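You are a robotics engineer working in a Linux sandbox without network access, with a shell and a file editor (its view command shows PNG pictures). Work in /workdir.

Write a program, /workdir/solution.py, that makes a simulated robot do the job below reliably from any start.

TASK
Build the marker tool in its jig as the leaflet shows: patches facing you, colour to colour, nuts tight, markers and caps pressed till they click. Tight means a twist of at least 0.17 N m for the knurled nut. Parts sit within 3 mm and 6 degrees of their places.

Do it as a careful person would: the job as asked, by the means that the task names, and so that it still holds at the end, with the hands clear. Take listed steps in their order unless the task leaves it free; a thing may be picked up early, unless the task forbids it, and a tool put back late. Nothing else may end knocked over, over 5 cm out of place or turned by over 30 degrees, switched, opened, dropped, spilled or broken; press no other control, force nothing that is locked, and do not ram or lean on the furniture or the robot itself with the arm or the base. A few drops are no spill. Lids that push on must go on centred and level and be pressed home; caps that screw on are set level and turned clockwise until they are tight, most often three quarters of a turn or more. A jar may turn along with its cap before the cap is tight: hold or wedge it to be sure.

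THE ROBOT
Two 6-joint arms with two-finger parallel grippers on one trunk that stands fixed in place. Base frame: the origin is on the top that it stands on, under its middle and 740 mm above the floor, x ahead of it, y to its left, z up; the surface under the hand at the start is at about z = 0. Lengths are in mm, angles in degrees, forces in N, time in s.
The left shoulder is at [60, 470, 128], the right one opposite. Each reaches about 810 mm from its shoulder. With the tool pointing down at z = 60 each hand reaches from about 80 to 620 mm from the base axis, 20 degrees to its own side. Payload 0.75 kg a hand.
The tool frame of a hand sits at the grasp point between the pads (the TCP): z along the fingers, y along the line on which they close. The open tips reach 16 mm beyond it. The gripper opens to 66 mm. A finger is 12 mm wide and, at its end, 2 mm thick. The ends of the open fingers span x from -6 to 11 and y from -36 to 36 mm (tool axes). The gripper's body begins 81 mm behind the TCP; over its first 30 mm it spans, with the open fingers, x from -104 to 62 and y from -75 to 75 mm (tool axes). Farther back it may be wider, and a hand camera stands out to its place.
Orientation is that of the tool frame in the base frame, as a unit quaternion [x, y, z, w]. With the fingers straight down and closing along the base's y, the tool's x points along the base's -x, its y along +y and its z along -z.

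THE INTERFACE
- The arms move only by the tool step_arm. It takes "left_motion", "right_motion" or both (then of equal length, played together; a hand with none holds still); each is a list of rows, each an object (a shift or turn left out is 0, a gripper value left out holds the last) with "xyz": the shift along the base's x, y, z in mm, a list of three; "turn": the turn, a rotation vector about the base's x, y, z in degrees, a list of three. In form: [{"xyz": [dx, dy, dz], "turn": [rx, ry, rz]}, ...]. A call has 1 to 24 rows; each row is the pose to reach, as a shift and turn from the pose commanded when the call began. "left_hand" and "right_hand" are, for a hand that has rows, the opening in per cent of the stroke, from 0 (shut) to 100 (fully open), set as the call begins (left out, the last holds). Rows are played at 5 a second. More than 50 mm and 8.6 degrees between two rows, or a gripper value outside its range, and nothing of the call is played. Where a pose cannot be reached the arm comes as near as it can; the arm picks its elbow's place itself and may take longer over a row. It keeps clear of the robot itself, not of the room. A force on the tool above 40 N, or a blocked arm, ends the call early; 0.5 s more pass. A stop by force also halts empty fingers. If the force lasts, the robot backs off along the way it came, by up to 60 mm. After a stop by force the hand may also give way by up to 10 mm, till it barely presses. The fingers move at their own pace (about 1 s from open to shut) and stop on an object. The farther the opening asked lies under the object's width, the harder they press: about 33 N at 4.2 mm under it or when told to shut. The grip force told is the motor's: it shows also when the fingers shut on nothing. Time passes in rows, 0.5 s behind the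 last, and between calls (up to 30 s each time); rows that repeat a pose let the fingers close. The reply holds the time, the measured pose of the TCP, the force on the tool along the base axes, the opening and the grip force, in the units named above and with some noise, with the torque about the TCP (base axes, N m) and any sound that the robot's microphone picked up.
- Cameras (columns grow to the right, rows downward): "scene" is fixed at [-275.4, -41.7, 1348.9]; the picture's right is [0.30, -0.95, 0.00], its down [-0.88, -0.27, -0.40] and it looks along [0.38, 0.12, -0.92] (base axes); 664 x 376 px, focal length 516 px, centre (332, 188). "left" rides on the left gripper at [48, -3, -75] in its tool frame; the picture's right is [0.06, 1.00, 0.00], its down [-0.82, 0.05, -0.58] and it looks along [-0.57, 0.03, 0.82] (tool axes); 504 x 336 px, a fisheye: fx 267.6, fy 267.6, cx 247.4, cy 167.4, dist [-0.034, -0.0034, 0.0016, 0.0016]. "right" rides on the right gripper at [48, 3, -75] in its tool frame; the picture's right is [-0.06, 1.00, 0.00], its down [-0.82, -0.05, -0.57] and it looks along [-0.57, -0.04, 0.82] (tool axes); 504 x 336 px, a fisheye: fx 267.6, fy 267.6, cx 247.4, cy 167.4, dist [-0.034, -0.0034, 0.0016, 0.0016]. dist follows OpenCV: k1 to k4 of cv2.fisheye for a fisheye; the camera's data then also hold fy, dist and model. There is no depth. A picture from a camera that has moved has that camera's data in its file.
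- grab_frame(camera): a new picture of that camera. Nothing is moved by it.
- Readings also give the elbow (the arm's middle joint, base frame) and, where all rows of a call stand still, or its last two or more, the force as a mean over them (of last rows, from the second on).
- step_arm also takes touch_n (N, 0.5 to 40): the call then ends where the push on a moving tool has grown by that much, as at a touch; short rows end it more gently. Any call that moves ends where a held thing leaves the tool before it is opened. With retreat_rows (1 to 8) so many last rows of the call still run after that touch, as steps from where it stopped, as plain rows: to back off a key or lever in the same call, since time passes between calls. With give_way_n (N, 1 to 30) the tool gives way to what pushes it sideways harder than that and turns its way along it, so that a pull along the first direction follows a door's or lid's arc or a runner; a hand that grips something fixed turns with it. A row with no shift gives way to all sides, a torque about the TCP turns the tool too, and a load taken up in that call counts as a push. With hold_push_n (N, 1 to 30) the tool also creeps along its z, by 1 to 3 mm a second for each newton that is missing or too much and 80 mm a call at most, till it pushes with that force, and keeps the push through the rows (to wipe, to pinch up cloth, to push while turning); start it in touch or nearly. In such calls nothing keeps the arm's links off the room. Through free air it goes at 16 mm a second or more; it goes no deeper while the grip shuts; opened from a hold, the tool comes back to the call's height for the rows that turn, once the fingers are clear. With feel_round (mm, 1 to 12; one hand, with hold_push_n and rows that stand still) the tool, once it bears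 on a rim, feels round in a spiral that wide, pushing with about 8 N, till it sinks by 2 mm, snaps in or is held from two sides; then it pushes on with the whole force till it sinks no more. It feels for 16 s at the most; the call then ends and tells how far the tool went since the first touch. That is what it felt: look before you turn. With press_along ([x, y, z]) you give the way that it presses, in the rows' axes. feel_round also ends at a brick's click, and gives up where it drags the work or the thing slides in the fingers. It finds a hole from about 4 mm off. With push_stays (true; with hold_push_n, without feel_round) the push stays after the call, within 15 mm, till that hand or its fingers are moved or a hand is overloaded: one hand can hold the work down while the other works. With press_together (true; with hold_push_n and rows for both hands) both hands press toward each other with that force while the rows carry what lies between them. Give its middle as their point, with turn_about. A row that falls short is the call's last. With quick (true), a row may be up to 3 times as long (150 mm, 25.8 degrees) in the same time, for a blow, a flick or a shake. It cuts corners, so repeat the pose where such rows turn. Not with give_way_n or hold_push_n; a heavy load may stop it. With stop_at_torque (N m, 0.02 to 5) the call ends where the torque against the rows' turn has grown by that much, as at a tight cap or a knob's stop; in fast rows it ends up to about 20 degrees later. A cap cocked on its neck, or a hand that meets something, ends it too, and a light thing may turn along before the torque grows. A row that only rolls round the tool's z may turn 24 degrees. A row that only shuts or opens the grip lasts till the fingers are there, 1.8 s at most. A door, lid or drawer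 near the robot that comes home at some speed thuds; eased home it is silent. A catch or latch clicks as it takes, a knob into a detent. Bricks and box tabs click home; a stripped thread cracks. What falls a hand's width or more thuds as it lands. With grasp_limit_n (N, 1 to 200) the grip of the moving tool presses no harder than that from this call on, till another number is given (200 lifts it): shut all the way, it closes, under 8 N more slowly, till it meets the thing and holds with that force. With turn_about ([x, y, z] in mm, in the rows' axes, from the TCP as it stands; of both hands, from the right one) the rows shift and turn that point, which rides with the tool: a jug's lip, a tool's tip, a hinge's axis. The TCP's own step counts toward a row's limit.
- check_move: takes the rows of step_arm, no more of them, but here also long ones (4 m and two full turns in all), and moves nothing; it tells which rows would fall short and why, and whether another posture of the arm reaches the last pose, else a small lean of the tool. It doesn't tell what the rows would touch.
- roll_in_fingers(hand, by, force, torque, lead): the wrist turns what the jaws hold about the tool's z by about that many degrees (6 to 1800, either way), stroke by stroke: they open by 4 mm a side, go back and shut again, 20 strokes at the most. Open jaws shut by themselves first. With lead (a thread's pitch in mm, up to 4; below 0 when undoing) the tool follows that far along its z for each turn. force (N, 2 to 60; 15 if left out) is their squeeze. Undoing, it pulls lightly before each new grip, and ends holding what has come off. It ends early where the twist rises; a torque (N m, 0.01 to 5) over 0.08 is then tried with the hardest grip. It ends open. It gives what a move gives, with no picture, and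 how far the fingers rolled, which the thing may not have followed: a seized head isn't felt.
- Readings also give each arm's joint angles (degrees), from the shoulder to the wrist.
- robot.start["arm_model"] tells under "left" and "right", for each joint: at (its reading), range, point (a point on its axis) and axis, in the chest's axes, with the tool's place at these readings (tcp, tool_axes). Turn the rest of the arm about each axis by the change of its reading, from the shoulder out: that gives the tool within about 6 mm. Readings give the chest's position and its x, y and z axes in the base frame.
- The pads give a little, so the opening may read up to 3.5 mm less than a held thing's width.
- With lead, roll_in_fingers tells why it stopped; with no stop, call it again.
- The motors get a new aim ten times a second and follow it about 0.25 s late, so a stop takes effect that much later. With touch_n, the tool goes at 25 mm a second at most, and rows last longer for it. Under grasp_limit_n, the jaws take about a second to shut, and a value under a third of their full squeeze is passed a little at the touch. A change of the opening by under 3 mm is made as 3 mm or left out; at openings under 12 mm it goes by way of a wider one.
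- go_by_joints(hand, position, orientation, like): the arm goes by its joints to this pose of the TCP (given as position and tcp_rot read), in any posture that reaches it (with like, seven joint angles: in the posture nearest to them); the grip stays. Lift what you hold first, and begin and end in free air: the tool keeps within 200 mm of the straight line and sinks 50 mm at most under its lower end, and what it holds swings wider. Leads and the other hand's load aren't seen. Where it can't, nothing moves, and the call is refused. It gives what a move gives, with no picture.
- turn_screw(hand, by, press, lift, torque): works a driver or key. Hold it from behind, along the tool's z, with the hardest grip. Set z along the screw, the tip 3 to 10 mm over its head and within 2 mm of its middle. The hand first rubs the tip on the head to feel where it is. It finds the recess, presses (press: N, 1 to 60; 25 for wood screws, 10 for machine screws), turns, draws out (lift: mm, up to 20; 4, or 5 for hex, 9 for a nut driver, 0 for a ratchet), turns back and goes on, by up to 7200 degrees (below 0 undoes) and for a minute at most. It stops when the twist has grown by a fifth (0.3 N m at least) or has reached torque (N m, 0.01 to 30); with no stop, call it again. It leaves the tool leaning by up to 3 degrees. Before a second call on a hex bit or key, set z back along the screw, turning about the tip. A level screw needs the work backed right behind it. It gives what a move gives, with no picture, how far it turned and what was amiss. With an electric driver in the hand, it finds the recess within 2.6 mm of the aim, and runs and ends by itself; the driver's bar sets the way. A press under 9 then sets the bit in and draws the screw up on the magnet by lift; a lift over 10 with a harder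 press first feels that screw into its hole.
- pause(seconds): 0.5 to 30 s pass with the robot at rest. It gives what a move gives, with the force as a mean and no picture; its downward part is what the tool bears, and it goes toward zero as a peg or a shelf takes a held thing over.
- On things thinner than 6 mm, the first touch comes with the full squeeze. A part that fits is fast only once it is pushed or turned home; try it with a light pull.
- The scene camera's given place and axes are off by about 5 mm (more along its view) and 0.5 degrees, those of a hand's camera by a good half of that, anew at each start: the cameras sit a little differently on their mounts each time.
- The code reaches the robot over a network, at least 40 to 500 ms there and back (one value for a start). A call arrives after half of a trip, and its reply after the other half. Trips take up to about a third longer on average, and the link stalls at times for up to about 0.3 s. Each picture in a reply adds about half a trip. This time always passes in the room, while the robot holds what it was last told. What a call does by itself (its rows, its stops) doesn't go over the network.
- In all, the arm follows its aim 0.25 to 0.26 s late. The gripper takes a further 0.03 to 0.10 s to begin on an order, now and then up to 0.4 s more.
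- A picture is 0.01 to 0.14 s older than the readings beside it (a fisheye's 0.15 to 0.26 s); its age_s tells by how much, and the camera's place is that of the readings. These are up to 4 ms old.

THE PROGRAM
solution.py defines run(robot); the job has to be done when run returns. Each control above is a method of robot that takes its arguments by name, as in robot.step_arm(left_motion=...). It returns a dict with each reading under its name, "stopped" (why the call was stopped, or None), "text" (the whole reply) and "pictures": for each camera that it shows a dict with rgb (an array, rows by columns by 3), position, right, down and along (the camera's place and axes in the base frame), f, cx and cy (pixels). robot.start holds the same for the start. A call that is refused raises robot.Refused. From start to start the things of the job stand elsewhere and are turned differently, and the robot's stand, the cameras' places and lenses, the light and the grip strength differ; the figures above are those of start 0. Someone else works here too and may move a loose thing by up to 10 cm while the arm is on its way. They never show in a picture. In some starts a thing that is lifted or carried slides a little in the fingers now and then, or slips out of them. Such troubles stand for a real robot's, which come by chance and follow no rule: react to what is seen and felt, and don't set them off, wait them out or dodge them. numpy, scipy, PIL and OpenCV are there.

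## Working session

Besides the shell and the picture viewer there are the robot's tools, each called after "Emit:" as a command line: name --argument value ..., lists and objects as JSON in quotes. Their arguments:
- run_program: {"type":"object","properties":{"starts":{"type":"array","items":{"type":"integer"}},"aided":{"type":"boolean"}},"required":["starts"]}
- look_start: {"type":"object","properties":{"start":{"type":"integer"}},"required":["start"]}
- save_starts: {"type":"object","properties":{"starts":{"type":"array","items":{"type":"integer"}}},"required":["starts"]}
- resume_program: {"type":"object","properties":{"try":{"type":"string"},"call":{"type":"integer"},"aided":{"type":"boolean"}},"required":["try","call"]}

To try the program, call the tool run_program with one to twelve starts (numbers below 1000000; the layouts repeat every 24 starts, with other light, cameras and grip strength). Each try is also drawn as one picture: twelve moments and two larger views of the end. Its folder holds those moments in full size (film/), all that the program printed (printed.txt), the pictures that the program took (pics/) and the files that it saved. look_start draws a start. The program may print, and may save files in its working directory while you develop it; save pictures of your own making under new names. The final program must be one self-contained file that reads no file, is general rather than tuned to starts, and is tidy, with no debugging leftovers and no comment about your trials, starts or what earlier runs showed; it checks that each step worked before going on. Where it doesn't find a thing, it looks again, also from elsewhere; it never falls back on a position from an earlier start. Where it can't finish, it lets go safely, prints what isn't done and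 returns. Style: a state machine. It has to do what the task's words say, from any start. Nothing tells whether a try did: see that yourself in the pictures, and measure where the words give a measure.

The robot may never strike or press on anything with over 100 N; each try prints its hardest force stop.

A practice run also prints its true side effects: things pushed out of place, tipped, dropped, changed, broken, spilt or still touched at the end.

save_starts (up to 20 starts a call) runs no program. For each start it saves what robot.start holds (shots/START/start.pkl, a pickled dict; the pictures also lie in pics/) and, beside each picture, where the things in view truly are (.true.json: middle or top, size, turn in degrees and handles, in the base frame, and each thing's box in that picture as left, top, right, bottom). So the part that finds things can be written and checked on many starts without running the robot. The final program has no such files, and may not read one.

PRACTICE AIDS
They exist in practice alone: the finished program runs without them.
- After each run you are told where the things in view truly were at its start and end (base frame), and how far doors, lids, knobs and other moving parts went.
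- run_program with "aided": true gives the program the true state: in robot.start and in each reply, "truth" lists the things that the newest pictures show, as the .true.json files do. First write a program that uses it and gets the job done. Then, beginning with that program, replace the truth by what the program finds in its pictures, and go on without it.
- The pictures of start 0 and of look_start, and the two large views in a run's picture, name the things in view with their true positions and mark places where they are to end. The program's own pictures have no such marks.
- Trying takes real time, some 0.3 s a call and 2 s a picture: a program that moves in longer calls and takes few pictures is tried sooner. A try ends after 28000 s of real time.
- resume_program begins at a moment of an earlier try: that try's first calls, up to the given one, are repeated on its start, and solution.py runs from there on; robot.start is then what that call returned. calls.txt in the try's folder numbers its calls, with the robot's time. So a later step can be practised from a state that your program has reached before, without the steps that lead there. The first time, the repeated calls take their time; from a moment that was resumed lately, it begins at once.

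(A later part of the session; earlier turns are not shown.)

```bash
cd /workdir; grep -n "" runs/049_start132/printed.txt | sed -n '1,400p' | grep -n -i -E "nut|roll|tighten|nudge" | head -150
```

```text
191:191:nut right aside cost 3.6 lean 0 43.2 43.2
192:192:  pick nut [ 0.58  0.4   0.19  0.04 -0.31  0.  ] 0.63
193:193:  pick nut [ 0.11 -0.27  0.38  0.15 -0.66  0.03] 0.61
198:198:[434 t=847] nut
199:199:nut left  cost 4.2 lean 0 43.2 43.2
200:200:  pick nut [-0.55  1.28 -0.09 -0.06 -0.03 -0.  ] 0.77
201:201:  pick nut [-0.02  0.11 -0.07  0.16  0.03  0.  ] 0.84
210:210:  nudge 1.33 6.17 [ 2.57 -2.55  6.09] [-3.47 13.94  0.47]
211:211:  nut [   1.89   -2.85    8.3     1.79   -0.41 -118.49] 0.67 [-4.13  3.   20.18]
212:212:  roll -159 [ 1.2 -2.3  0.3] [-0.03 -0.08  0.09] 
213:213:  nut [ 0.53 -1.95  6.08  1.82 -0.42 -0.01] 0.59 [-0.44  1.75 21.03]
214:214:  roll -159 [-0.2 -2.2  0.1] [-0.13 -0.12  0.03] 
215:215:  nut [-0.24 -0.58  2.47 -0.06 -0.02 -0.  ] 0.41 [ 0.14  0.4  24.62]
216:216:  roll -159 [-0.5 -0.6  0. ] [-0.23 -0.09  0.02] 
217:217:  nut [ 0.56 -1.62  4.25  1.06 -0.08 -0.  ] 0.67 [-1.12  1.17 19.8 ]
218:218:  roll -159 [-1.7  1.6  0.1] [-0.16 -0.13  0.02] 
219:219:  nut [-0.53 -0.92  1.88  1.49  0.72 -0.  ] 0.45 [-0.27  0.59 24.67]
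220:220:  roll -159 [-1.8  4.4  0.5] [-0.25 -0.12 -0.01] 
221:221:  nut [ 0.62 -1.35  2.51  1.3  -0.18 -0.  ] 0.59 [-1.89  0.81 21.73]
222:222:  roll -159 [ 0.1 -1.1  0.6] [-0.02  0.11  0.08] 
223:223:  nut [-0.24 -1.22 -0.78 -0.86 -0.72 -0.  ] 0.38 [ 0.2   0.31 25.3 ]
224:224:  roll -50 [1.5 1.7 2.3] [ 0.01  0.1  -0.08] stopped in row 13 (left hand): the torque grew by the amount asked; th
225:225:  nut [ 0.76  0.41  2.97  0.48  1.47 -0.  ] 0.55 [ 1.04  1.53 18.03]
226:226:  tighten 0.18
227:227:  tighten 0.21
228:228:  tighten 0.19
229:229:  tighten 0.28
230:230:  tighten 0.25
231:231:  tighten 0.23
232:232:  tighten 0.28
233:233:  tighten 0.25
234:234:  tighten 0.23
235:235:  tighten 0.24
236:236:  tighten 0.07
237:237:  tighten 0.14
238:238:  nut [-0.58 -0.16  1.39  1.34  0.74 -0.  ] 0.61 [-0.13  0.69 23.59]
239:239:  roll 90 [-1.6 -2.2  0.2] [ 0.22  0.07 -0.11] stopped in row 6 (left hand): the torque grew by the amount asked; the
240:240:  nut [-0.42 -0.49  0.89  1.12  0.19  0.  ] 0.63 [ 2.4   0.2  22.37]
241:241:  tighten 0.06
242:242:  tighten 0.09
243:243:  tighten 0.14
244:244:  tighten 0.2
245:245:  tighten 0.26
246:246:  tighten 0.29
247:247:  tighten 0.26
248:248:  tighten 0.26
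249:249:  tighten 0.26
250:250:  tighten 0.22
251:251:  tighten 0.14
252:252:  tighten 0.4
253:253:  nut [-0.17 -0.08  0.88  1.69  0.44 -0.  ] 0.62 [-1.26  0.27 21.4 ]
254:254:  roll 50 [-1.8  0.3  1.4] [ 0.21  0.09 -0.06] stopped in row 7 (left hand): the torque grew by the amount asked; the
255:255:  nut [-1.69 -0.92  2.07  0.39  1.42 -0.  ] 0.63 [-9.17  1.69 21.89]
256:256:  tighten 0.13
257:257:  tighten 0.0
258:258:  tighten -0.02
259:259:  tighten 0.14
260:260:  tighten 0.19
261:261:  tighten 0.27
262:262:  tighten 0.3
263:263:  tighten 0.28
264:264:  tighten 0.32
265:265:  tighten 0.22
266:266:  tighten 0.31
267:267:  tighten 0.26
268:268:  nut [ 0.25  0.03  1.25  1.98 -0.02  0.  ] 0.59 [-0.9   0.84 22.45]
269:269:  roll 46 [-5.5  4.2  1.6] [ 0.33  0.11 -0.09] stopped in row 8 (left hand): the torque grew by the amount asked; the
270:270:  nut [-1.08 -0.77  1.98  0.59  1.06 -0.  ] 0.6 [-5.73  1.21 21.69]
271:271:  tighten 0.02
272:272:  tighten 0.01
273:273:  tighten 0.12
274:274:  tighten 0.08
275:275:  tighten 0.14
276:276:  tighten 0.11
277:277:  tighten 0.2
278:278:  tighten 0.25
279:279:  tighten 0.32
280:280:  tighten 0.28
281:281:  tighten 0.21
282:282:  tighten 0.29
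283:283:  nut [-0.08 -0.13  1.2   1.48  0.11  0.  ] 0.59 [-1.72  0.16 24.08]
284:284:  roll 7 [-2.5  4.   1.4] [-0.16 -0.08 -0.09] stopped in row 9 (left hand): the torque grew by the amount asked; the
285:285:  nut [-0.86  0.1   2.34  0.97  0.38 -0.  ] 0.63 [-2.22  4.14 21.8 ]
286:286:  tighten 0.09
287:287:  tighten 0.06
288:288:  tighten -0.04
289:289:  tighten -0.06
290:290:  tighten -0.04
291:291:  tighten 0.1
292:292:  tighten 0.17
293:293:  tighten 0.25
294:294:  tighten 0.33
295:295:  tighten 0.29
298:298:[630 t=1197] nut
299:299:nut right aside cost 3.6 lean 0 43.2 43.2
300:300:  pick nut [ 0.89 -0.56  0.22  0.2  -0.17  0.  ] 0.69
301:301:  pick nut [-0.24  0.06  0.35  0.33 -0.26  0.  ] 0.71
306:306:[651 t=1239] nut
307:307:nut left  cost 4.1 lean 0 43.2 43.2
308:308:  pick nut [-0.27  1.11 -0.12 -0.06  0.07  0.  ] 0.77
309:309:  pick nut [ 0.12  0.15 -0.01  0.24  0.06 -0.02] 0.84
318:318:  nudge 0.68 6.88 [-0.26 -0.31  9.43] [  4.84 -17.47  -0.41]
319:319:  nut [   0.34   -2.14    7.55    0.27   -1.56 -133.19] 0.6 [-1.95  3.34 21.42]
320:320:  roll -159 [ 1.5 -3.9 -0.2] [0.09 0.2  0.1 ] 
321:321:  nut [ 0.58 -2.25  7.31 -0.51 -0.57 -0.  ] 0.63 [-0.37  2.38 22.54]
322:322:  roll -160 [-0.7  0.9 -1.7] [-0.1   0.    0.04] 
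323:323:  nut [ 1.05 -2.08  6.47 -0.01 -0.7   0.  ] 0.58 [-0.49  2.2  21.35]
324:324:  roll -159 [-1.5  2.3 -0.6] [-0.22  0.05  0.04] 
325:325:  nut [ 1.03 -1.73  5.64  0.34 -1.13 -0.  ] 0.62 [-0.59  2.28 22.66]
326:326:  roll -160 [-0.5 -0.5 -0.3] [0.08 0.03 0.07] 
327:327:  nut [ 0.56 -1.47  3.54  1.08 -0.4   0.  ] 0.49 [-0.4   1.91 23.86]
328:328:  roll -160 [ 0.7 -2.6  0.7] [0.28 0.16 0.07] 
329:329:  nut [-0.27 -1.54  1.76  0.19 -0.02 -0.  ] 0.42 [-0.26  1.78 23.61]
330:330:  roll -160 [ 0.3 -1.7 -0.4] [-0.15  0.11  0.08] 
331:331:  nut [ 0.89 -2.21  2.7   0.74 -0.47 -0.  ] 0.52 [-1.31  2.57 21.35]
332:332:  roll -24 [-1.4  3.7  0.2] [ 0.03 -0.09 -0.11] stopped in row 11 (left hand): the torque grew by the amount asked; th
333:333:  nut [ 0.18  0.18  1.31  1.22 -0.27 -0.  ] 0.63 [-0.12 -0.25 24.8 ]
334:334:  tighten 0.26
335:335:  tighten 0.22
336:336:  tighten 0.14
337:337:  tighten 0.08
338:338:  tighten 0.14
339:339:  tighten 0.07
340:340:  tighten -0.03
341:341:  tighten 0.02
342:342:  tighten 0.03
343:343:  tighten 0.26
344:344:  tighten 0.25
345:345:  tighten 0.41
346:346:  nut [-0.88  0.03  0.71 -0.31  0.27 -0.  ] 0.67 [ 0.95 -0.33 24.09]
347:347:  roll 48 [-2.   3.5  0.5] [-0.2  -0.05  0.01] stopped in row 7 (left hand): the held thing left the tool; the comman
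348:348:  nut [ 1.26 -0.74 -1.66  0.4   1.21 -0.  ] 0.21 [-10.36   0.17  30.39]
349:349:  tighten 0.26
350:350:  tighten 0.2
351:351:  tighten 0.13
352:352:  tighten 0.09
353:353:  tighten 0.09
354:354:  tighten 0.16
355:355:  tighten 0.16
356:356:  tighten 0.22
357:357:  tighten 0.26
358:358:  tighten 0.35
359:359:  tighten 0.1
360:360:  tighten 0.41
361:361:  nut [-1.09  0.18  1.23  0.09  0.26 -0.  ] 0.6 [-1.99  2.69 19.91]
362:362:  roll 47 [-0.4  4.8 -0.4] [-0.2   0.    0.06] stopped in row 7 (left hand): the held thing left the tool; the comman
363:363:  nut [ 0.4  -0.79  1.77  0.77 -1.02 -0.  ] 0.21 [-10.27  -0.17  27.11]
364:364:  tighten 0.02
365:365:  tighten 0.0
366:366:  tighten 0.04
```

```bash
cd /workdir; cat src/a_core.py src/b_arm.py
```

```text
import itertools
import math

import cv2
import numpy as np
from scipy.optimize import minimize
from scipy.spatial.transform import Rotation

cv2.setNumThreads(1)

# ------------------------------------------------------------------ geometry
# Lengths are in mm and angles in degrees; a pose is a 4 x 4 matrix.

EX, EY, EZ = np.eye(3)


class Trouble(Exception):
    """A step did not work out and may be tried again."""


def unit(v):
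    v = np.asarray(v, float)
    return v / (np.linalg.norm(v, axis=-1, keepdims=True) + 1e-12)


def norm(v):
    return float(np.linalg.norm(v))


def wrap(angle, period=360.0):
    return (angle + period / 2) % period - period / 2


def heading(angle):
    return np.array([math.cos(math.radians(angle)), math.sin(math.radians(angle)), 0.0])


def azimuth(v):
    return math.degrees(math.atan2(v[1], v[0]))


def angle_between(a, b):
    return math.degrees(math.atan2(norm(np.cross(a, b)), float(np.dot(a, b))))


def turn(vector):
    """Rotation matrix of a rotation vector."""
    return cv2.Rodrigues(np.radians(np.asarray(vector, float)))[0]


def turn_of(R):
    """Rotation vector of a rotation matrix."""
    return Rotation.from_matrix(R).as_rotvec(degrees=True)


def turn_onto(a, b):
    """The least rotation that takes direction a to direction b."""
    axis = np.cross(a, b)
    if norm(axis) < 1e-9:
        axis = np.cross(a, EX if abs(a[0]) < 0.9 else EY)
    return turn(unit(axis) * angle_between(a, b))


def pose(p=(0, 0, 0), R=None):
    T = np.eye(4)
    T[:3, 3] = p
    if R is not None:
        T[:3, :3] = R
    return T


def flat_pose(x, y, z=0.0, yaw=0.0):
    return pose((x, y, z), turn(EZ * yaw))


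def inverse(T):
    return pose(-T[:3, :3].T @ T[:3, 3], T[:3, :3].T)


def place(T, points):
    return np.asarray(points, float) @ T[:3, :3].T + T[:3, 3]


def shifted(T, shift):
    return pose(T[:3, 3] + shift, T[:3, :3])


def twisted(T, twist, about=None):
    """T shifted by twist[:3] and turned by twist[3:] about a point."""
    about = T[:3, 3] if about is None else about
    R = turn(twist[3:])
    return pose(about + R @ (T[:3, 3] - about) + twist[:3], R @ T[:3, :3])


def twist_between(A, B):
    return np.r_[B[:3, 3] - A[:3, 3], turn_of(B[:3, :3] @ A[:3, :3].T)]


def yaw_of(T):
    return azimuth(T[:3, 0])


def tool_turn(look, lean=0.0, toward=None):
    """Fingers down with the camera looking along a heading, then leant toward a heading."""
    toward = look if toward is None else toward
    down = np.c_[-heading(look), heading(look + 90), -EZ]
    return turn(-lean * heading(toward + 90)) @ down


# ---------------------------------------------------------------- kinematics

UPPER_ARM = np.array([60.0, 0.0, 300.0])
FOREARM, HAND = 300.0, 200.0
TOOL_AXES = np.array([[0, 0, 1.0], [0, 1, 0], [-1, 0, 0]])
JOINT_RANGE = np.array([[-175, 175], [-104, 70], [18, 178], [-175, 175], [-105, 126], [-175, 175.0]])


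def about(axis, angle):
    c, s = math.cos(math.radians(angle)), math.sin(math.radians(angle))
    if axis == 0:
        return np.array([[1, 0, 0], [0, c, -s], [0, s, c]])
    if axis == 1:
        return np.array([[c, 0, s], [0, 1, 0], [-s, 0, c]])
    return np.array([[c, -s, 0], [s, c, 0], [0, 0, 1]])


class Linkage:
    """An arm's nominal kinematics, and the corrections that make them true.

    The corrections are six joint offsets, a shift and a turn of the camera on
    its mount (tool axes) and a shift of the arm's base.
    """

    def __init__(self, side):
        self.sign = -1.0 if side == "left" else 1.0
        self.shoulder = np.array([60.0, -470.0 * self.sign, 127.8])
        along = np.array([0, 0, 1.0]) @ about(1, 35.0)
        self.mount = pose((48.0, 3.0 * self.sign, -75.0),
                          about(2, 3.5 * self.sign) @ np.c_[EY, np.cross(along, EY), along])
        self.fix = np.zeros(15)

    def chain(self, q):
        """The tool's pose, and a point on each joint's axis with its direction."""
        g = self.sign
        R1 = about(2, g * q[0])
        R2 = R1 @ about(1, q[1])
        R3 = R2 @ about(1, q[2] - 90)
        R4 = R3 @ about(0, g * q[3])
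        R5 = R4 @ about(1, q[4])
        R6 = R5 @ about(0, g * q[5])
        elbow = self.shoulder + R2 @ UPPER_ARM
        wrist = elbow + R3[:, 0] * FOREARM
        points = np.array([self.shoulder, self.shoulder, elbow, wrist, wrist, wrist])
        axes = np.array([g * EZ, R1[:, 1], R1[:, 1], g * R3[:, 0], R4[:, 1], g * R5[:, 0]])
        return pose(wrist + R6[:, 0] * HAND, R6 @ TOOL_AXES), points, axes

    def nominal(self, q):
        return self.chain(q)[0]

    def jacobian(self, q, point):
        """Shift of a point and turn of the tool for a degree of each joint."""
        _, points, axes = self.chain(q)
        return np.vstack([np.radians(np.cross(axes, point - points)).T, axes.T])

    def refine(self, q, T):
        """The joint angles next to q that give the nominal pose T."""
        for _ in range(2):
            now = self.nominal(q)
            J = self.jacobian(q, now[:3, 3])
            q = q + np.linalg.solve(J.T @ J + 1e-3 * np.eye(6), J.T @ twist_between(now, T))
        return q

    def tool(self, q):
        return shifted(self.nominal(q + self.fix[:6]), self.fix[12:])

    def true_mount(self):
        return twisted(self.mount, self.fix[6:12])

    def camera(self, q):
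        return self.tool(q) @ self.true_mount()

    def camera_jacobian(self, q):
        """Twist of the camera about its own place for each correction."""
        tool = self.tool(q)
        J = np.zeros((6, 15))
        J[:, :6] = self.jacobian(q + self.fix[:6], (tool @ self.true_mount())[:3, 3] - self.fix[12:])
        J[:3, 6:9] = J[3:, 9:12] = tool[:3, :3]
        J[:3, 12:] = np.eye(3)
        return J

    def solutions(self, T, margin=3.0):
        """All joint readings within range at which the tool truly has the pose T."""
        g, upper = self.sign, norm(UPPER_ARM)
        w = T[:3, 3] - self.fix[12:] - T[:3, 2] * HAND - self.shoulder
        d, flat = norm(w), math.hypot(w[0], w[1])
        if not 40 < d < upper + FOREARM - 0.5:
            return []
        crook = math.degrees(math.atan2(UPPER_ARM[0], UPPER_ARM[2]))
        rise = math.atan2(w[2], flat) + math.acos((upper ** 2 + d * d - FOREARM ** 2) / (2 * upper * d))
        q2 = 90 - math.degrees(rise) - crook
        q3 = 180 + crook - math.degrees(math.acos((upper ** 2 + FOREARM ** 2 - d * d) / (2 * upper * FOREARM)))
        M = (about(2, azimuth(w)) @ about(1, q2 + q3 - 90)).T @ T[:3, :3] @ TOOL_AXES.T
        q5 = math.degrees(math.acos(min(1.0, max(-1.0, M[0, 0]))))
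        q4, q6 = azimuth((-M[2, 0], M[1, 0])), azimuth((M[0, 2], M[0, 1]))
        found = []
        for a, b, c in ((q4, q5, q6), (q4 + 180, -q5, q6 + 180)):
            q = np.array([g * azimuth(w), q2, q3, wrap(g * a), b, wrap(g * c)]) - self.fix[:6]
            if np.all(q > JOINT_RANGE[:, 0] + margin) and np.all(q < JOINT_RANGE[:, 1] - margin):
                found.append(q)
        return found

    def solve(self, T, near, margin=1.0):
        found = self.solutions(T, margin)
        return min(found, key=lambda q: norm(q - near)) if found else None


# -------------------------------------------------------------------- motion

# How far each joint trails its aim: an offset, its sag for 100 mm of its load's lever, its friction, and
# the friction's growth with that lever. The values are refined as the arm moves.
LAG = np.array([[0, 0, 0.17, 0], [0.1, -0.36, 0.22, 0.21], [0.1, -0.18, 0.2, 0.09],
                [0, 0, 0.12, 0], [-0.05, -0.15, 0.22, 0], [0, 0, 0.2, 0]])
LAG_SPREAD = np.array([[0.1, 0, 0.08, 0], [0.15, 0.15, 0.1, 0.08], [0.15, 0.07, 0.1, 0.04],
                       [0.1, 0.2, 0.07, 0], [0.1, 0.2, 0.08, 0.1], [0.1, 0, 0.08, 0]])
GIVE = np.array([0.3, 0.3, 0.13, 0.3, 0.15, 3.5])  # degrees for each N m
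BEARING = 13.0  # N upward, more than the joints' friction feigns


class Arm(Linkage):
    """Moves one arm in true coordinates, making up for its joints' friction."""

    def __init__(self, cell, side):
        super().__init__(side)
        self.cell, self.side = cell, side
        self.lag_model, self.lag_doubt = LAG.copy(), np.array([np.diag(spread ** 2) for spread in LAG_SPREAD])
        self.way = np.zeros(6)
        self.reading_bias, self.cast = [], np.zeros(2, np.float32)
        self.q = self.width = self.force = self.torque = self.read = None
        self.take(cell.robot.start)
        self.aim = self.aim_q = self.astray = None
        self.forget_aim()
        self.opening, self.load, self.hold = 100.0, None, None

    def take(self, reply):
        get = lambda name: reply[f"{self.side}_{name}"]
        self.read = pose(get("position"), Rotation.from_quat(get("tcp_rot")).as_matrix())
        self.q = self.refine(np.delete(np.array(get("joint angles"), float), 2), self.read)
        self.width = get("width")
        self.force = np.array(reply.get(f"{self.side}_mean force", get("force")))
        self.torque = np.array(get("ft_torque"))

    @property
    def T(self):
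        return self.tool(self.q)

    def forget_aim(self):
        """After a stop or a push the robot aims somewhere near the pose that it measures."""
        self.aim, self.aim_q, self.astray = self.read, self.q.copy(), True

    def renew_aim(self):
        """Gives the robot a known aim again, where the arm stands in free air."""
        q = self.q + self.lag(self.q, 0)
        T = self.nominal(q)
        try:
            reply = self.cell.call("go_by_joints", hand=self.side, position=T[:3, 3].tolist(),
                                   orientation=Rotation.from_matrix(T[:3, :3]).as_quat().tolist(),
                                   like=np.insert(q, 2, 0).tolist())
        except self.cell.robot.Refused:
            return
        if reply["stopped"]:
            self.forget_aim()
        else:
            self.aim, self.aim_q, self.astray = T, q, False

    def rows(self, poses):
        twists = [twist_between(self.aim, T) for T in poses]
        return [{"xyz": t[:3].tolist(), "turn": t[3:].tolist()} for t in twists]

    def play(self, aims, width=None, **options):
        """Commands joint aims as they are, row by row. Returns the last reply."""
        if width is not None:
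            self.opening = float(np.clip(width / 0.66, 0, 100))
            options[f"{self.side}_hand"] = self.opening
        reply = None
        for first in range(0, len(aims), 24):
            part = aims[first:first + 24]
            poses = [self.nominal(q) for q in part]
            reply = self.cell.call("step_arm", **{f"{self.side}_motion": self.rows(poses)}, **options)
            if reply["stopped"] or "out of reach" in reply["text"]:
                self.forget_aim()
                reply["stopped"] = reply["stopped"] or "out of reach"
                break
            self.aim, self.aim_q = poses[-1], part[-1]
        if "hold_push_n" in options:
            self.forget_aim()
        return reply

    def subdivide(self, aims, speed):
        """Joint aims with rows put in so that no step is longer than speed allows."""
        out, last = [], self.aim_q
        for q in aims:
            fine = [self.nominal(last + (q - last) * t) for t in np.linspace(0, 1, 5)]
            steps = [twist_between(a, b) for a, b in zip(fine, fine[1:])]
            need = 4 * max(max(norm(s[:3]) / speed, norm(s[3:]) / 7.6) for s in steps)
            count = max(1, math.ceil(max(need, np.abs(q - last).max() / 12)))
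            out += [last + (q - last) * (i + 1) / count for i in range(count)]
            last = q
        return out

    def lag_terms(self, q, way):
        T, points, axes = self.chain(q)
        masses = ((points[2], 0.2 * (np.arange(6) < 2)), (points[3], 0.2), (points[3] + 100 * T[:3, 2], 0.6))
        lever = sum(share * (np.cross(EZ, at - points) * axes).sum(1) for at, share in masses) / 100
        return np.c_[np.ones(6), lever, way * np.ones(6), way * np.abs(lever)]

    def lag(self, q, way):
        """How far the aims lie from joints that turn up (1) or down (-1), or rest free of friction (0)."""
        return (self.lag_terms(q, way) * self.lag_model).sum(1)

    def lead(self, path):
        """The aims that bring the joints along a path in spite of their friction."""
        aims, last, lead = [], self.q, self.aim_q - self.q
        for q in path:
            moving = np.abs(q - last) > 0.04
            self.way = np.where(moving, np.sign(q - last), self.way)
            lead = np.where(moving, self.lag(q, self.way), lead)
            last = np.where(moving, q, last)
            aims.append(last + lead)
        return aims

    def follow(self, path, speed=42.0, rest=1, free=True, width=None, **options):
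        """Goes through joint readings. In free air it learns how far the joints trail."""
        before = self.q if len(path) < 2 else path[-2]
        aims = self.subdivide(self.lead(path), speed)
        reply = self.play(aims + aims[-1:] * rest, width, **options)
        if reply["stopped"]:
            if free:
                raise Trouble(f"the {self.side} arm was stopped: {reply['stopped']}")
            return reply
        if free and rest and norm(self.miss(self.tool(path[-1]))) > 30:
            self.forget_aim()
            raise Trouble(f"the {self.side} arm did not get where it was sent")
        if free and self.astray:
            self.renew_aim()
        elif free and rest:
            self.learn(np.abs(path[-1] - before) > 0.08)
        return reply

    def learn(self, driven):
        """Takes note of how far the joints that were driven now trail."""
        terms, surprise = self.lag_terms(self.q, self.way), self.aim_q - self.q - self.lag(self.q, self.way)
        for j in np.flatnonzero(driven):
            doubt = self.lag_doubt[j]
            doubt[0, 0] += 0.04 ** 2 + 0.1 * min(max(abs(surprise[j]) - 0.3, 0), 0.5) ** 2
            gain = doubt @ terms[j] / (terms[j] @ doubt @ terms[j] + 0.15 ** 2)
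            self.lag_model[j] += gain * np.clip(surprise[j], -0.8, 0.8)
            doubt -= np.outer(gain, terms[j] @ doubt)

    def line(self, T, start=None, step=20.0):
        """Joint readings along the straight line to T, or None where there are none."""
        q = self.q if start is None else start
        first = self.tool(q)
        twist = twist_between(first, T)
        count = max(1, math.ceil(max(norm(twist[:3]) / step, norm(twist[3:]) / 6)))
        path = []
        for i in range(count):
            new = self.solve(twisted(first, twist * (i + 1) / count), q)
            if new is None or np.abs(new - q).max() > 45:
                return None
            path.append(new)
            q = new
        return path

    def move(self, T, speed=30.0, **options):
        path = self.line(T, step=0.8 * speed)
        if path is None:
            raise Trouble(f"the {self.side} arm has no straight way")
        return self.follow(path, speed + 14, **options)

    def miss(self, T, point=(0, 0, 0)):
        """How far a point of the tool is from where it would be with the tool at T."""
        return place(T, point) - place(self.T, point)

    def settle(self, T, point=(0, 0, 0), side=0.5, height=1.0, tries=6):
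        """Corrects the pose until the tool's point is within the given bounds, or rises off what it bears on."""
        for _ in range(tries):
            if self.force[2] > BEARING:
                T = shifted(T, (height + 0.3 - self.miss(T, point)[2]) * EZ)
            miss = self.miss(T, point)
            if norm(miss[:2]) < side and abs(miss[2]) < height and norm(twist_between(self.T, T)[3:]) < 1.0:
                return True
            self.move(T)
        return False

    def bend(self, force, point):
        """How far the joints' aims have to lie beyond a touch for the tool to press with a force at a point."""
        return GIVE * (np.degrees(self.jacobian(self.q, point)[:3]).T @ force) / 1000

    def grip(self, width, rows=1, **options):
        """Works the fingers with the joints aimed at the middle of their friction, where they don't creep."""
        return self.play([self.q + self.lag(self.q, 0)] * rows, width, **options)
```

```bash
cd /workdir; sed -n '366,470p' runs/049_start132/printed.txt; sed -n '430,520p' runs/049_start132/calls.txt | cut -c1-220
```

```text
  tighten 0.04
  tighten 0.07
  tighten 0.16
  tighten 0.21
  tighten 0.26
  tighten 0.3
  tighten 0.21
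  tighten -0.06
  tighten 0.05
  tighten 0.13
  nut [-1.36  0.26  1.24 -0.39  0.38 -0.  ] 0.63 [-2.23  3.26 24.03]
  roll 141 [ 1.1 -7.1  0.6] [ 0.16  0.06 -0.12] stopped in row 3 (left hand): the torque grew by the amount asked; the
  nut [-1.06 -2.33  3.54 -0.15 -0.5  -0.  ] 0.58 [ 0.51 -0.38 21.1 ]
  tighten 0.25
  tighten 0.28
  tighten 0.21
  tighten 0.17
  tighten 0.09
  tighten 0.17
  tighten 0.14
  tighten 0.17
  tighten 0.19
  tighten 0.23
  tighten 0.28
  tighten 0.29
  nut [-1.28 -0.12  1.35  0.07  0.46 -0.  ] 0.66 [-1.88  3.31 23.8 ]
  roll 48 [-1.2  3.1  0.4] [-0.21 -0.02  0.03] stopped in row 7 (left hand): the held thing left the tool; the comman
  nut [-0.14 -0.07  6.93  0.6  -1.09  0.02] 0.38 [-9.66 -1.38 22.77]
  tighten 0.23
  tighten -0.07
  tighten 0.0
  tighten 0.08
  tighten 0.09
  tighten 0.12
  tighten 0.18
  tighten 0.01
  tighten 0.1
  tighten 0.04
  tighten 0.04
  tighten 0.01
  nut [-0.12 -1.14  3.95  0.03  0.77  0.01] 0.14 [-6.36  2.42 30.11]
  roll 150 [ 1.4 -6.2  1.3] [-0.04  0.02  0.  ] stopped in row 3 (left hand): the torque grew by the amount asked; the
  nut [-0.59 -1.8   2.58  0.33 -1.18  0.  ] 0.51 [ 0.39  0.04 24.08]
  tighten 0.3
  tighten 0.29
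  check [-0.33 -0.2   2.91  0.09 -0.13  0.  ] 0.55
  check [ 0.18 -0.61  0.28  0.05 -0.07  0.  ] 0.6
[862 t=1609] nut
teal marker left  cost 4.7 lean 15 31.4 31.4
  pick teal marker [ 0.78  0.04 -0.49  0.12 -0.06 -0.01] 0.8
  pick teal marker [-0.16  0.33 -0.45  0.08  0.05  0.01] 0.77
  grip 10.7 [ 0.1   0.79 -0.15 -0.07  0.06  0.12]
  hold [-0.06  0.41  0.33 -0.18 -0.24  0.05] 0.46 10.7
  hold [ 0.62  0.3   0.29 -0.06  0.08  0.02] 0.48 10.7
  anchor [ 0.24  0.06 -0.7 ] [ 0.98 -0.54 -0.85] 0.72 2.35
  hold [ 0.6   0.3   0.33 -0.07  0.06  0.02] 0.44 10.7
  anchor [ 0.46  0.17 -0.33] [ 1.12  0.12 -0.44] 0.7 4.3
  aligned [-0.14 -0.53 44.44] [ 0.03 -0.11 -0.03]
  sink 35 [-1.67  0.13 35.35 -0.02  0.18 -0.18] [ 0.1 -0.3  5.2] None
  sink 4 [ 0.14  0.56  3.89  0.27  0.05 -0.22] [-1.1 -0.9  4.5] None
  sink -1 [ 0.2   0.01 -0.59  0.11  0.49  0.15] [-0.3 -0.5  6.3] None
  HEARD snap
  press 10 [ 0.4  -1.23 -2.22 -0.27  0.37  0.34] [ 0.56 -2.11 14.49] None
  check [-0.62  0.04 -0.94  0.08  0.4   0.  ] 0.51
[895 t=1666] teal marker
purple marker left  cost 16.0 lean 55 23.4 31.4
  pick purple marker [-1.58  0.75 -0.6  -0.09 -0.16 -0.02] 0.78
  pick purple marker [ 0.68 -0.16 -0.45  0.03  0.05  0.  ] 0.8
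  grip 10.7 [-0.04  0.06  0.5  -0.06 -0.3   0.06]
  hold [ 0.63  0.2   0.19 -0.    0.11  0.  ] 0.55 10.7
  hold [ 0.04  0.53  0.82 -0.15  0.01  0.21] 0.45 10.7
  anchor [ 0.17 -0.39  0.18] [ 0.17 -0.39  0.18] 0.0 3.8
  hold [ 0.01  0.52  0.87 -0.13 -0.14  0.19] 0.47 10.7
  anchor [ 0.43 -0.36  0.12] [ 0.43 -0.36  0.12] 0.0 4.05
  aligned [ 0.15 -0.28 43.6 ] [-0.06 -0.02  0.21]
  sink 35 [-0.35 -0.59 34.31 -0.08 -0.25 -0.2 ] [1.1 0.2 4.7] None
  sink 4 [ 1.14 -0.22  3.76 -0.13 -0.07 -0.15] [ 0.6 -0.6  5. ] None
  sink -1 [ 0.76 -0.32 -0.26 -0.19 -0.04  0.3 ] [ 1.3 -0.2  4. ] None
  press 10 [-0.12 -0.98 -1.2  -0.23  0.56  0.48] [-0.31  2.31 11.62] None
  HEARD snap
  press 16 [-0.36 -1.21 -1.69 -0.24  0.72  0.59] [ 2.49  2.5  17.26] None
  check [ 0.58 -0.85 -0.89  0.05  0.13  0.  ] 0.41
[923 t=1718] purple marker
orange marker left  cost 6.7 lean 25 31.4 31.4
  pick orange marker [ 0.65  0.24 -0.21  0.01 -0.1  -0.01] 0.71
  pick orange marker [-0.44  0.81 -0.82  0.18  0.16  0.03] 0.81
  grip 10.7 [ 0.64 -0.89  0.54  0.07  0.26  0.14]
  hold [ 0.29 -0.62  0.11  0.76  0.16 -0.35] 0.54 10.7
  hold [ 0.48 -0.35  0.03  0.53  0.24 -0.25] 0.52 10.7
  anchor [ 0.48  0.35 -0.18] [ 1.55 -0.23 -0.56] 0.77 4.24
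  hold [ 0.59 -0.28 -0.05  0.48  0.3  -0.22] 0.52 10.7
  anchor [ 0.64  0.34 -0.38] [ 1.75 -0.21 -0.6 ] 0.71 4.48
  aligned [-0.55  0.54 42.86] [ 0.18  0.03 -0.12]
  sink 35 [ 0.37 -0.04 35.37  0.11  0.23 -0.37] [-0.6 -0.2  4.2] None
  sink 4 [-1.14  0.49  4.9   0.05  0.22  0.11] [0.4 0.4 4.5] None
  sink -1 [-1.21 -0.06 -0.22 -0.1   0.29  0.3 ] [1.6 1.3 6.3] None
  press 10 [-1.62 -0.46 -0.61 -0.1   0.39  0.02] [-0.76  1.9  12.87] None
  HEARD snap
  press 16 [-1.8  -0.56 -1.8  -0.16  0.49  0.01] [-1.08  2.82 19.05] None
  check [ 1.31 -0.26  0.09 -0.03 -0.24 -0.  ] 0.55
[953 t=1769] orange marker
  inspect teal cap 2 0.61 -0.3486077560312445
teal cap right aside cost 4.0 lean 90 35.2 35.2
  pick teal cap [-0.27  1.02 -2.33  1.04  5.04  0.42] 0.95
  pick teal cap [-0.38 -0.02  1.78 -0.84 -4.28 -0.12] 0.95
430 839.5 s step_arm
431 841.3 s step_arm
432 842.6 s step_arm
433 844.4 s step_arm
434 846.8 s step_arm
435 851.3 s step_arm
436 856.5 s step_arm
437 856.9 s grab_frame
438 859.1 s step_arm
439 859.6 s grab_frame
440 861.6 s step_arm
441 863.0 s step_arm
442 864.3 s step_arm
443 865.8 s step_arm
444 867.1 s step_arm
445 869.0 s step_arm
446 871.4 s step_arm
447 871.8 s grab_frame
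448 875.6 s step_arm
449 877.3 s step_arm
450 877.8 s grab_frame
451 879.8 s step_arm
452 881.1 s step_arm
453 882.5 s step_arm
454 883.8 s step_arm
455 884.2 s grab_frame
456 886.4 s step_arm
457 891.2 s step_arm
458 892.9 s step_arm
459 894.3 s step_arm
460 895.9 s step_arm
461 896.3 s grab_frame
462 900.8 s step_arm
463 902.2 s step_arm
464 903.6 s step_arm
465 905.1 s step_arm
466 910.1 s step_arm
467 911.6 s step_arm
468 912.1 s grab_frame
469 916.6 s step_arm
470 917.9 s step_arm
471 919.4 s step_arm
472 924.8 s step_arm
473 926.3 s step_arm
474 926.7 s grab_frame
475 931.3 s step_arm
476 932.7 s step_arm
477 934.2 s step_arm
478 939.0 s step_arm
479 940.5 s step_arm
480 941.0 s grab_frame
481 945.6 s step_arm
482 946.9 s step_arm
483 948.4 s step_arm
484 953.2 s step_arm
485 954.8 s step_arm
486 955.3 s grab_frame
487 959.9 s step_arm
488 961.2 s step_arm
489 962.7 s step_arm
490 967.4 s step_arm
491 969.0 s step_arm
492 969.5 s grab_frame
493 974.1 s step_arm
494 975.5 s step_arm
495 977.0 s step_arm
496 981.5 s step_arm
497 983.0 s step_arm
498 983.6 s grab_frame
499 988.2 s step_arm
500 989.6 s step_arm
501 991.1 s step_arm
502 995.8 s step_arm
503 997.3 s step_arm
504 997.7 s grab_frame
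505 1000.5 s step_arm
506 1001.8 s step_arm
507 1003.0 s go_by_joints
508 1004.3 s step_arm
509 1005.8 s step_arm
510 1007.4 s step_arm
511 1008.9 s step_arm
512 1010.5 s step_arm
513 1012.1 s step_arm
514 1013.6 s step_arm
515 1015.1 s step_arm
516 1016.7 s step_arm
517 1018.2 s step_arm
518 1019.7 s step_arm
519 1021.2 s step_arm
520 1022.8 s step_arm
```

```bash
cd /workdir; cat dev/off.py dev/harness.py dev/x9.py dev/brief.sh dev/build.py; ls runs/049_start132 | head -40
```

```text
import sys,pickle,glob,time,types
import numpy as np
np.set_printoptions(suppress=True,precision=2,linewidth=170)
SRC=''.join(open(f).read() for f in sorted(glob.glob('/workdir/src/*.py')))
import os; open('/workdir/dev/prog.%d'%os.getpid(),'w').write(SRC); os.replace('/workdir/dev/prog.%d'%os.getpid(),'/workdir/dev/prog.py'); sys.path.insert(0,'/workdir/dev'); sys.dont_write_bytecode=True
import prog; from prog import *
def load(name):
    D=pickle.load(open(f'/workdir/runs/{name}/log.pkl','rb'))
    cell=types.SimpleNamespace(robot=types.SimpleNamespace(start=D['start']))
    arms=[Arm(cell,h) for h in('left','right')]; views=[]
    for n,(c,k,r) in enumerate(D['log']):
        if 'left_position' in r:
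            for a in arms: a.take(r)
        if c=='grab_frame' and k['camera']!='scene':
            v=View(arms[k['camera']=='right'],r['pictures'][k['camera']]); v.call=n+1; v.truth=r.get('truth'); views.append(v)
    return arms,views,D
def sheet(ims,cols,f='/workdir/v/a.png'):
    w=max(i.shape[1] for i in ims);h=max(i.shape[0] for i in ims); M=np.zeros((h*((len(ims)+cols-1)//cols),w*cols,3),np.uint8)
    for k,i in enumerate(ims): M[(k//cols)*h:(k//cols)*h+i.shape[0],(k%cols)*w:(k%cols)*w+i.shape[1]]=i if i.ndim==3 else i[...,None]
    cv2.imwrite(f,M[...,::-1])
def ortho(views,o,ex,ey,w,h,s=5,mincos=0.5,grid=10,gain=1.6):
    o,ex,ey=map(lambda a:np.array(a,float),(o,ex,ey)); n=np.cross(ex,ey)
    u,v=np.meshgrid((np.arange(int(w*s))+.5)/s-w/2,h/2-(np.arange(int(h*s))+.5)/s); P=o+u[...,None]*ex+v[...,None]*ey
    L=[sample(V.rgb,V.project(P),cv2.INTER_CUBIC) for V in views if unit(V.eye-o)@n>mincos]
    A=(255*np.clip(np.median(L,0)*gain/255,0,1)**0.75).astype(np.uint8)
    for x in np.arange(-(w//2//grid)*grid,w/2,grid):
        for y in np.arange(-(h//2//grid)*grid,h/2,grid): cv2.circle(A,(int((x+w/2)*s),int((h/2-y)*s)),1+int(x==0 and y==0),(255,255,0) if x and y else (255,0,0),-1)
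    return A
def load19():
    arms,views,D=load('009_start19'); fixes,Ts=pickle.load(open('/workdir/dev/c19.pkl','rb'))
    for a,f in zip(arms,fixes): a.fix[:]=f
    for v in views: v.locate()
    for v,T in zip(views,Ts): v.set_pose(T)
    return arms,views,D
def crop(v,p,r=45,s=4,gain=1.7):
    u=v.project(p) if len(p)==3 else np.array(p); M=np.array([[-s,0,(r+u[0])*s],[0,-s,(r+u[1])*s]])
    A=cv2.warpAffine(v.rgb,M,(2*r*s,2*r*s),flags=cv2.INTER_CUBIC)
    return (255*np.clip(A*gain/255,0,1)**0.75).astype(np.uint8),M
import os
def cal(name,n=None):
    arms,views,D=load(name); f=f'/workdir/runs/{name}/cal.pkl'; views=views[:n]
    if not os.path.exists(f):
        use=[a for a in arms if any(v.arm is a for v in views)]
        pts=calibrate(use,views); pickle.dump(([a.fix for a in arms],[v.T for v in views],pts),open(f,'wb'))
    fixes,Ts,pts=pickle.load(open(f,'rb'))
    for a,x in zip(arms,fixes): a.fix[:]=x
    for v,T in zip(views,Ts): v.locate(); v.set_pose(T)
    return arms,views,pts
RUNS=['010_start%d'%s for s in(29,32,41,47,33,36)]
def big(r): return [Thing(k,SHAPES[k],T) for k,T in pickle.load(open(f'/workdir/runs/{r}/big.pkl','rb'))]
def to_mine(r):
    from truth import truth
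    TR=truth(int(r.split('start')[1])); B={t.kind:t for t in big(r)}
    a=np.array([[t for t in TR if t['name'].endswith(n)][0]['centre'][:2] for n in('housing','plate','orange marker')]); b=np.array([B[k].T[:2,3] for k in('housing','plate','marker rack')])
    A,Bc=a-a.mean(0),b-b.mean(0); th=np.arctan2((A[:,0]*Bc[:,1]-A[:,1]*Bc[:,0]).sum(),(A*Bc).sum()); R=about(2,np.degrees(th))
    T=pose(np.r_[b.mean(0),0]-R@np.r_[a.mean(0),0],R)
    for t in TR: t['p']=place(T,t['centre'])
    return TR
import pickle as _pk
class _U(_pk.Unpickler):
    def persistent_load(s,k):
        return None if k=='robot' else {} if k=='cache' else SHAPES[k[6:]] if k.startswith('shape:') else getattr(prog,k[6:])
def state(run,n): return _U(open('/workdir/runs/%s/state%d.pkl'%(run,n),'rb')).load()
def log(run): return pickle.load(open(f'/workdir/runs/{run}/log.pkl','rb'))
def trace(run,a=0,b=None,side='left'):
    D=log(run); L=Linkage(side); k0=side=='right'; G=D['log']
    for i,(n,k,r) in list(enumerate(G))[a:b]:
        if side+'_position' not in r or n=='grab_frame': print(D['first']+i+1,n); continue
        T=pose(r[side+'_position'],Rotation.from_quat(r[side+'_tcp_rot']).as_matrix()); q=L.refine(np.delete(np.array(r[side+'_joint angles'],float),2),T)
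        aim=G[min(i+1,len(G)-1)][2]['_arms'][k0]['aim_q']; L.fix=r['_arms'][k0]['fix']
        print(D['first']+i+1,n[:4],len(k.get(side+'_motion',[])),L.tool(q)[:3,3],'d',twist_between(T,L.nominal(aim)).round(1),'dq',aim-q,'F',np.array(r.get(side+'_mean force',r[side+'_force'])),r[side+'_width'],r['stopped'] or '')
def pics(run,calls=None):
    D=log(run); return [list(r['pictures'].values())[0]['rgb'] for i,(n,k,r) in enumerate(D['log']) if n=='grab_frame' and (calls is None or D['first']+i+1 in calls)]
def bright(i,g=1.7): return (255*np.clip(i*g/255,0,1)**0.75).astype(np.uint8)
def plot(curves,w=420,h=320,title=''):
    A=np.full((h,w,3),255,np.uint8); al=np.vstack([np.c_[x,y] for x,y in curves]); lo,hi=al.min(0),al.max(0); hi=np.maximum(hi,lo+1e-6)
    f=lambda p:np.c_[20+(p[:,0]-lo[0])/(hi[0]-lo[0])*(w-40),h-20-(p[:,1]-lo[1])/(hi[1]-lo[1])*(h-50)].astype(np.int32)
    for k,(x,y) in enumerate(curves):
        P=f(np.c_[x,y]); col=[(200,0,0),(0,130,0),(0,0,220),(200,120,0),(150,0,150),(0,150,150)][k%6]; cv2.polylines(A,[P],False,col,1,cv2.LINE_AA)
        for p in P: cv2.circle(A,tuple(map(int,p)),2,col,-1)
    cv2.putText(A,'%s x %.2f..%.2f y %.2f..%.2f'%(title,lo[0],hi[0],lo[1],hi[1]),(5,15),0,0.45,(0,0,0),1,cv2.LINE_AA); return A
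def views_of(run,c):
    """views of a run's pictures, by call number, with the calibration of cell c"""
    D=log(run); out={}
    for i,(n,k,r) in enumerate(D['log']):
        if 'left_position' in r:
            for a in c.arms: a.take(r)
        if n=='grab_frame': out[D['first']+i+1]=View(c.arms[k['camera']=='right'],r['pictures'][k['camera']])
    return out
def drawn(v,th,r=45,s=4,gain=1.7,T=None):
    T=th.T if T is None else T; A,M=crop(v,place(T,th.shape.middle),r,s,gain)
    for u in edge_samples(v,th.shape,T,spacing=2.5)[1]: cv2.circle(A,tuple(int(x) for x in M@np.r_[u,1]),1,(255,0,0),-1)
    return A


# ---- development harness
import pickle as _pk, time as _tm, threading as _th, os as _os, sys as _sys, faulthandler as _fh, traceback as _tb, io as _io
np.set_printoptions(suppress=True,precision=2,linewidth=170)
class _Rec:
    def __init__(s,robot):
        s._r=robot; s.start=robot.start; s.Refused=robot.Refused; s.log=[]; s.truth=robot.start.get('truth'); s.first=0; s.cell=None; s.time=0
    def __getattr__(s,name):
        if name.startswith('_'): raise AttributeError(name)
        def f(**k):
            r=getattr(s._r,name)(**k); s.truth=r.get('truth',s.truth); s.time=r.get('time_s',s.time); d=dict(r)
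            if s.cell is not None: d['_arms']=[dict(aim_q=a.aim_q.copy(),fix=a.fix.copy(),hold=a.hold,load=str(a.load)) for a in s.cell.arms]
            s.log.append((name,k,d)); return r
        return f
    def save(s):
        _pk.dump(dict(start=s.start,log=s.log,first=s.first),open('log.pkl','wb'))
class _P(_pk.Pickler):
    def persistent_id(s,o):
        if isinstance(o,_Rec): return 'robot'
        if isinstance(o,Shape):
            for k,v in SHAPES.items():
                if v is o: return 'shape:'+k
        if isinstance(o,dict) and any(isinstance(k,tuple) or k in('open','chroma') for k in o) and all(isinstance(v,(np.ndarray,tuple)) for v in o.values()): return 'cache'
        if isinstance(o,type) and o.__module__==Thing.__module__: return 'class:'+o.__name__
class _U(_pk.Unpickler):
    def persistent_load(s,k):
        return s.robot if k=='robot' else {} if k=='cache' else SHAPES[k[6:]] if k.startswith('shape:') else globals()[k[6:]]
def _keep(R,obj,note=''):
    n=R.first+len(R.log); _P(open('state%d.pkl'%n,'wb')).dump(obj); print('[%d t=%.0f] %s'%(n,R.time,note))
def _restore(R,run,n):
    u=_U(open('/workdir/runs/%s/state%d.pkl'%(run,n),'rb')); u.robot=R; R.first=n; o=u.load()
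    c=o[0] if isinstance(o,tuple) else getattr(o,'cell',o); R.cell=c
    for a in c.arms:
        a.astray=bool(np.any(a.astray)); was=a.read[:3,3]; a.take(R.start)
        if norm(was-a.read[:3,3])>3: print('REPLAY DIVERGED',a.side,was,a.read[:3,3]); a.forget_aim()
    return o
_run0=run
def run(robot):
    R=_Rec(robot); t0=_tm.time()
    def dog():
        _tm.sleep(_LIMIT); print('WATCHDOG'); _sys.stdout.flush(); _fh.dump_traceback(); R.save(); _os._exit(3)
    _th.Thread(target=dog,daemon=True).start()
    try: _run0(R)
    except Exception: print(_tb.format_exc()[-1500:])
    finally:
        R.save(); print('real %.0f s cpu %.0f s'%(_tm.time()-t0,_tm.process_time()))
_LIMIT=1700
def _STOP(job,where=None): return job.step.troubles>3
def run(robot):
    job=Job(robot); robot.cell=job.cell; job.run()
#!/bin/bash
grep -vE "^  (hold|anchor|aligned|roll|nut|tighten|pick|sink|press|HEARD snap|grip)" /workdir/runs/$1*/printed.txt | cut -c1-200
import sys,glob
src=''.join(open(f).read() for f in sorted(glob.glob('/workdir/src/*.py')))
extra=''.join(open('/workdir/dev/'+f).read() for f in sys.argv[1:])
open('/workdir/solution.py','w').write(src+'\n'+extra+open('/workdir/dev/harness.py').read())
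compile(open('/workdir/solution.py').read(),'s','exec')
calls.txt
film
film.png
log.pkl
pics
printed.txt
solution.py
state1011.pkl
state103.pkl
state1037.pkl
state1068.pkl
state1090.pkl
state111.pkl
state1128.pkl
state141.pkl
state171.pkl
state192.pkl
state220.pkl
state257.pkl
state288.pkl
state315.pkl
state341.pkl
state367.pkl
state392.pkl
state417.pkl
state434.pkl
state45.pkl
state630.pkl
state651.pkl
state68.pkl
state862.pkl
state895.pkl
state923.pkl
state953.pkl
state976.pkl
state99.pkl
```

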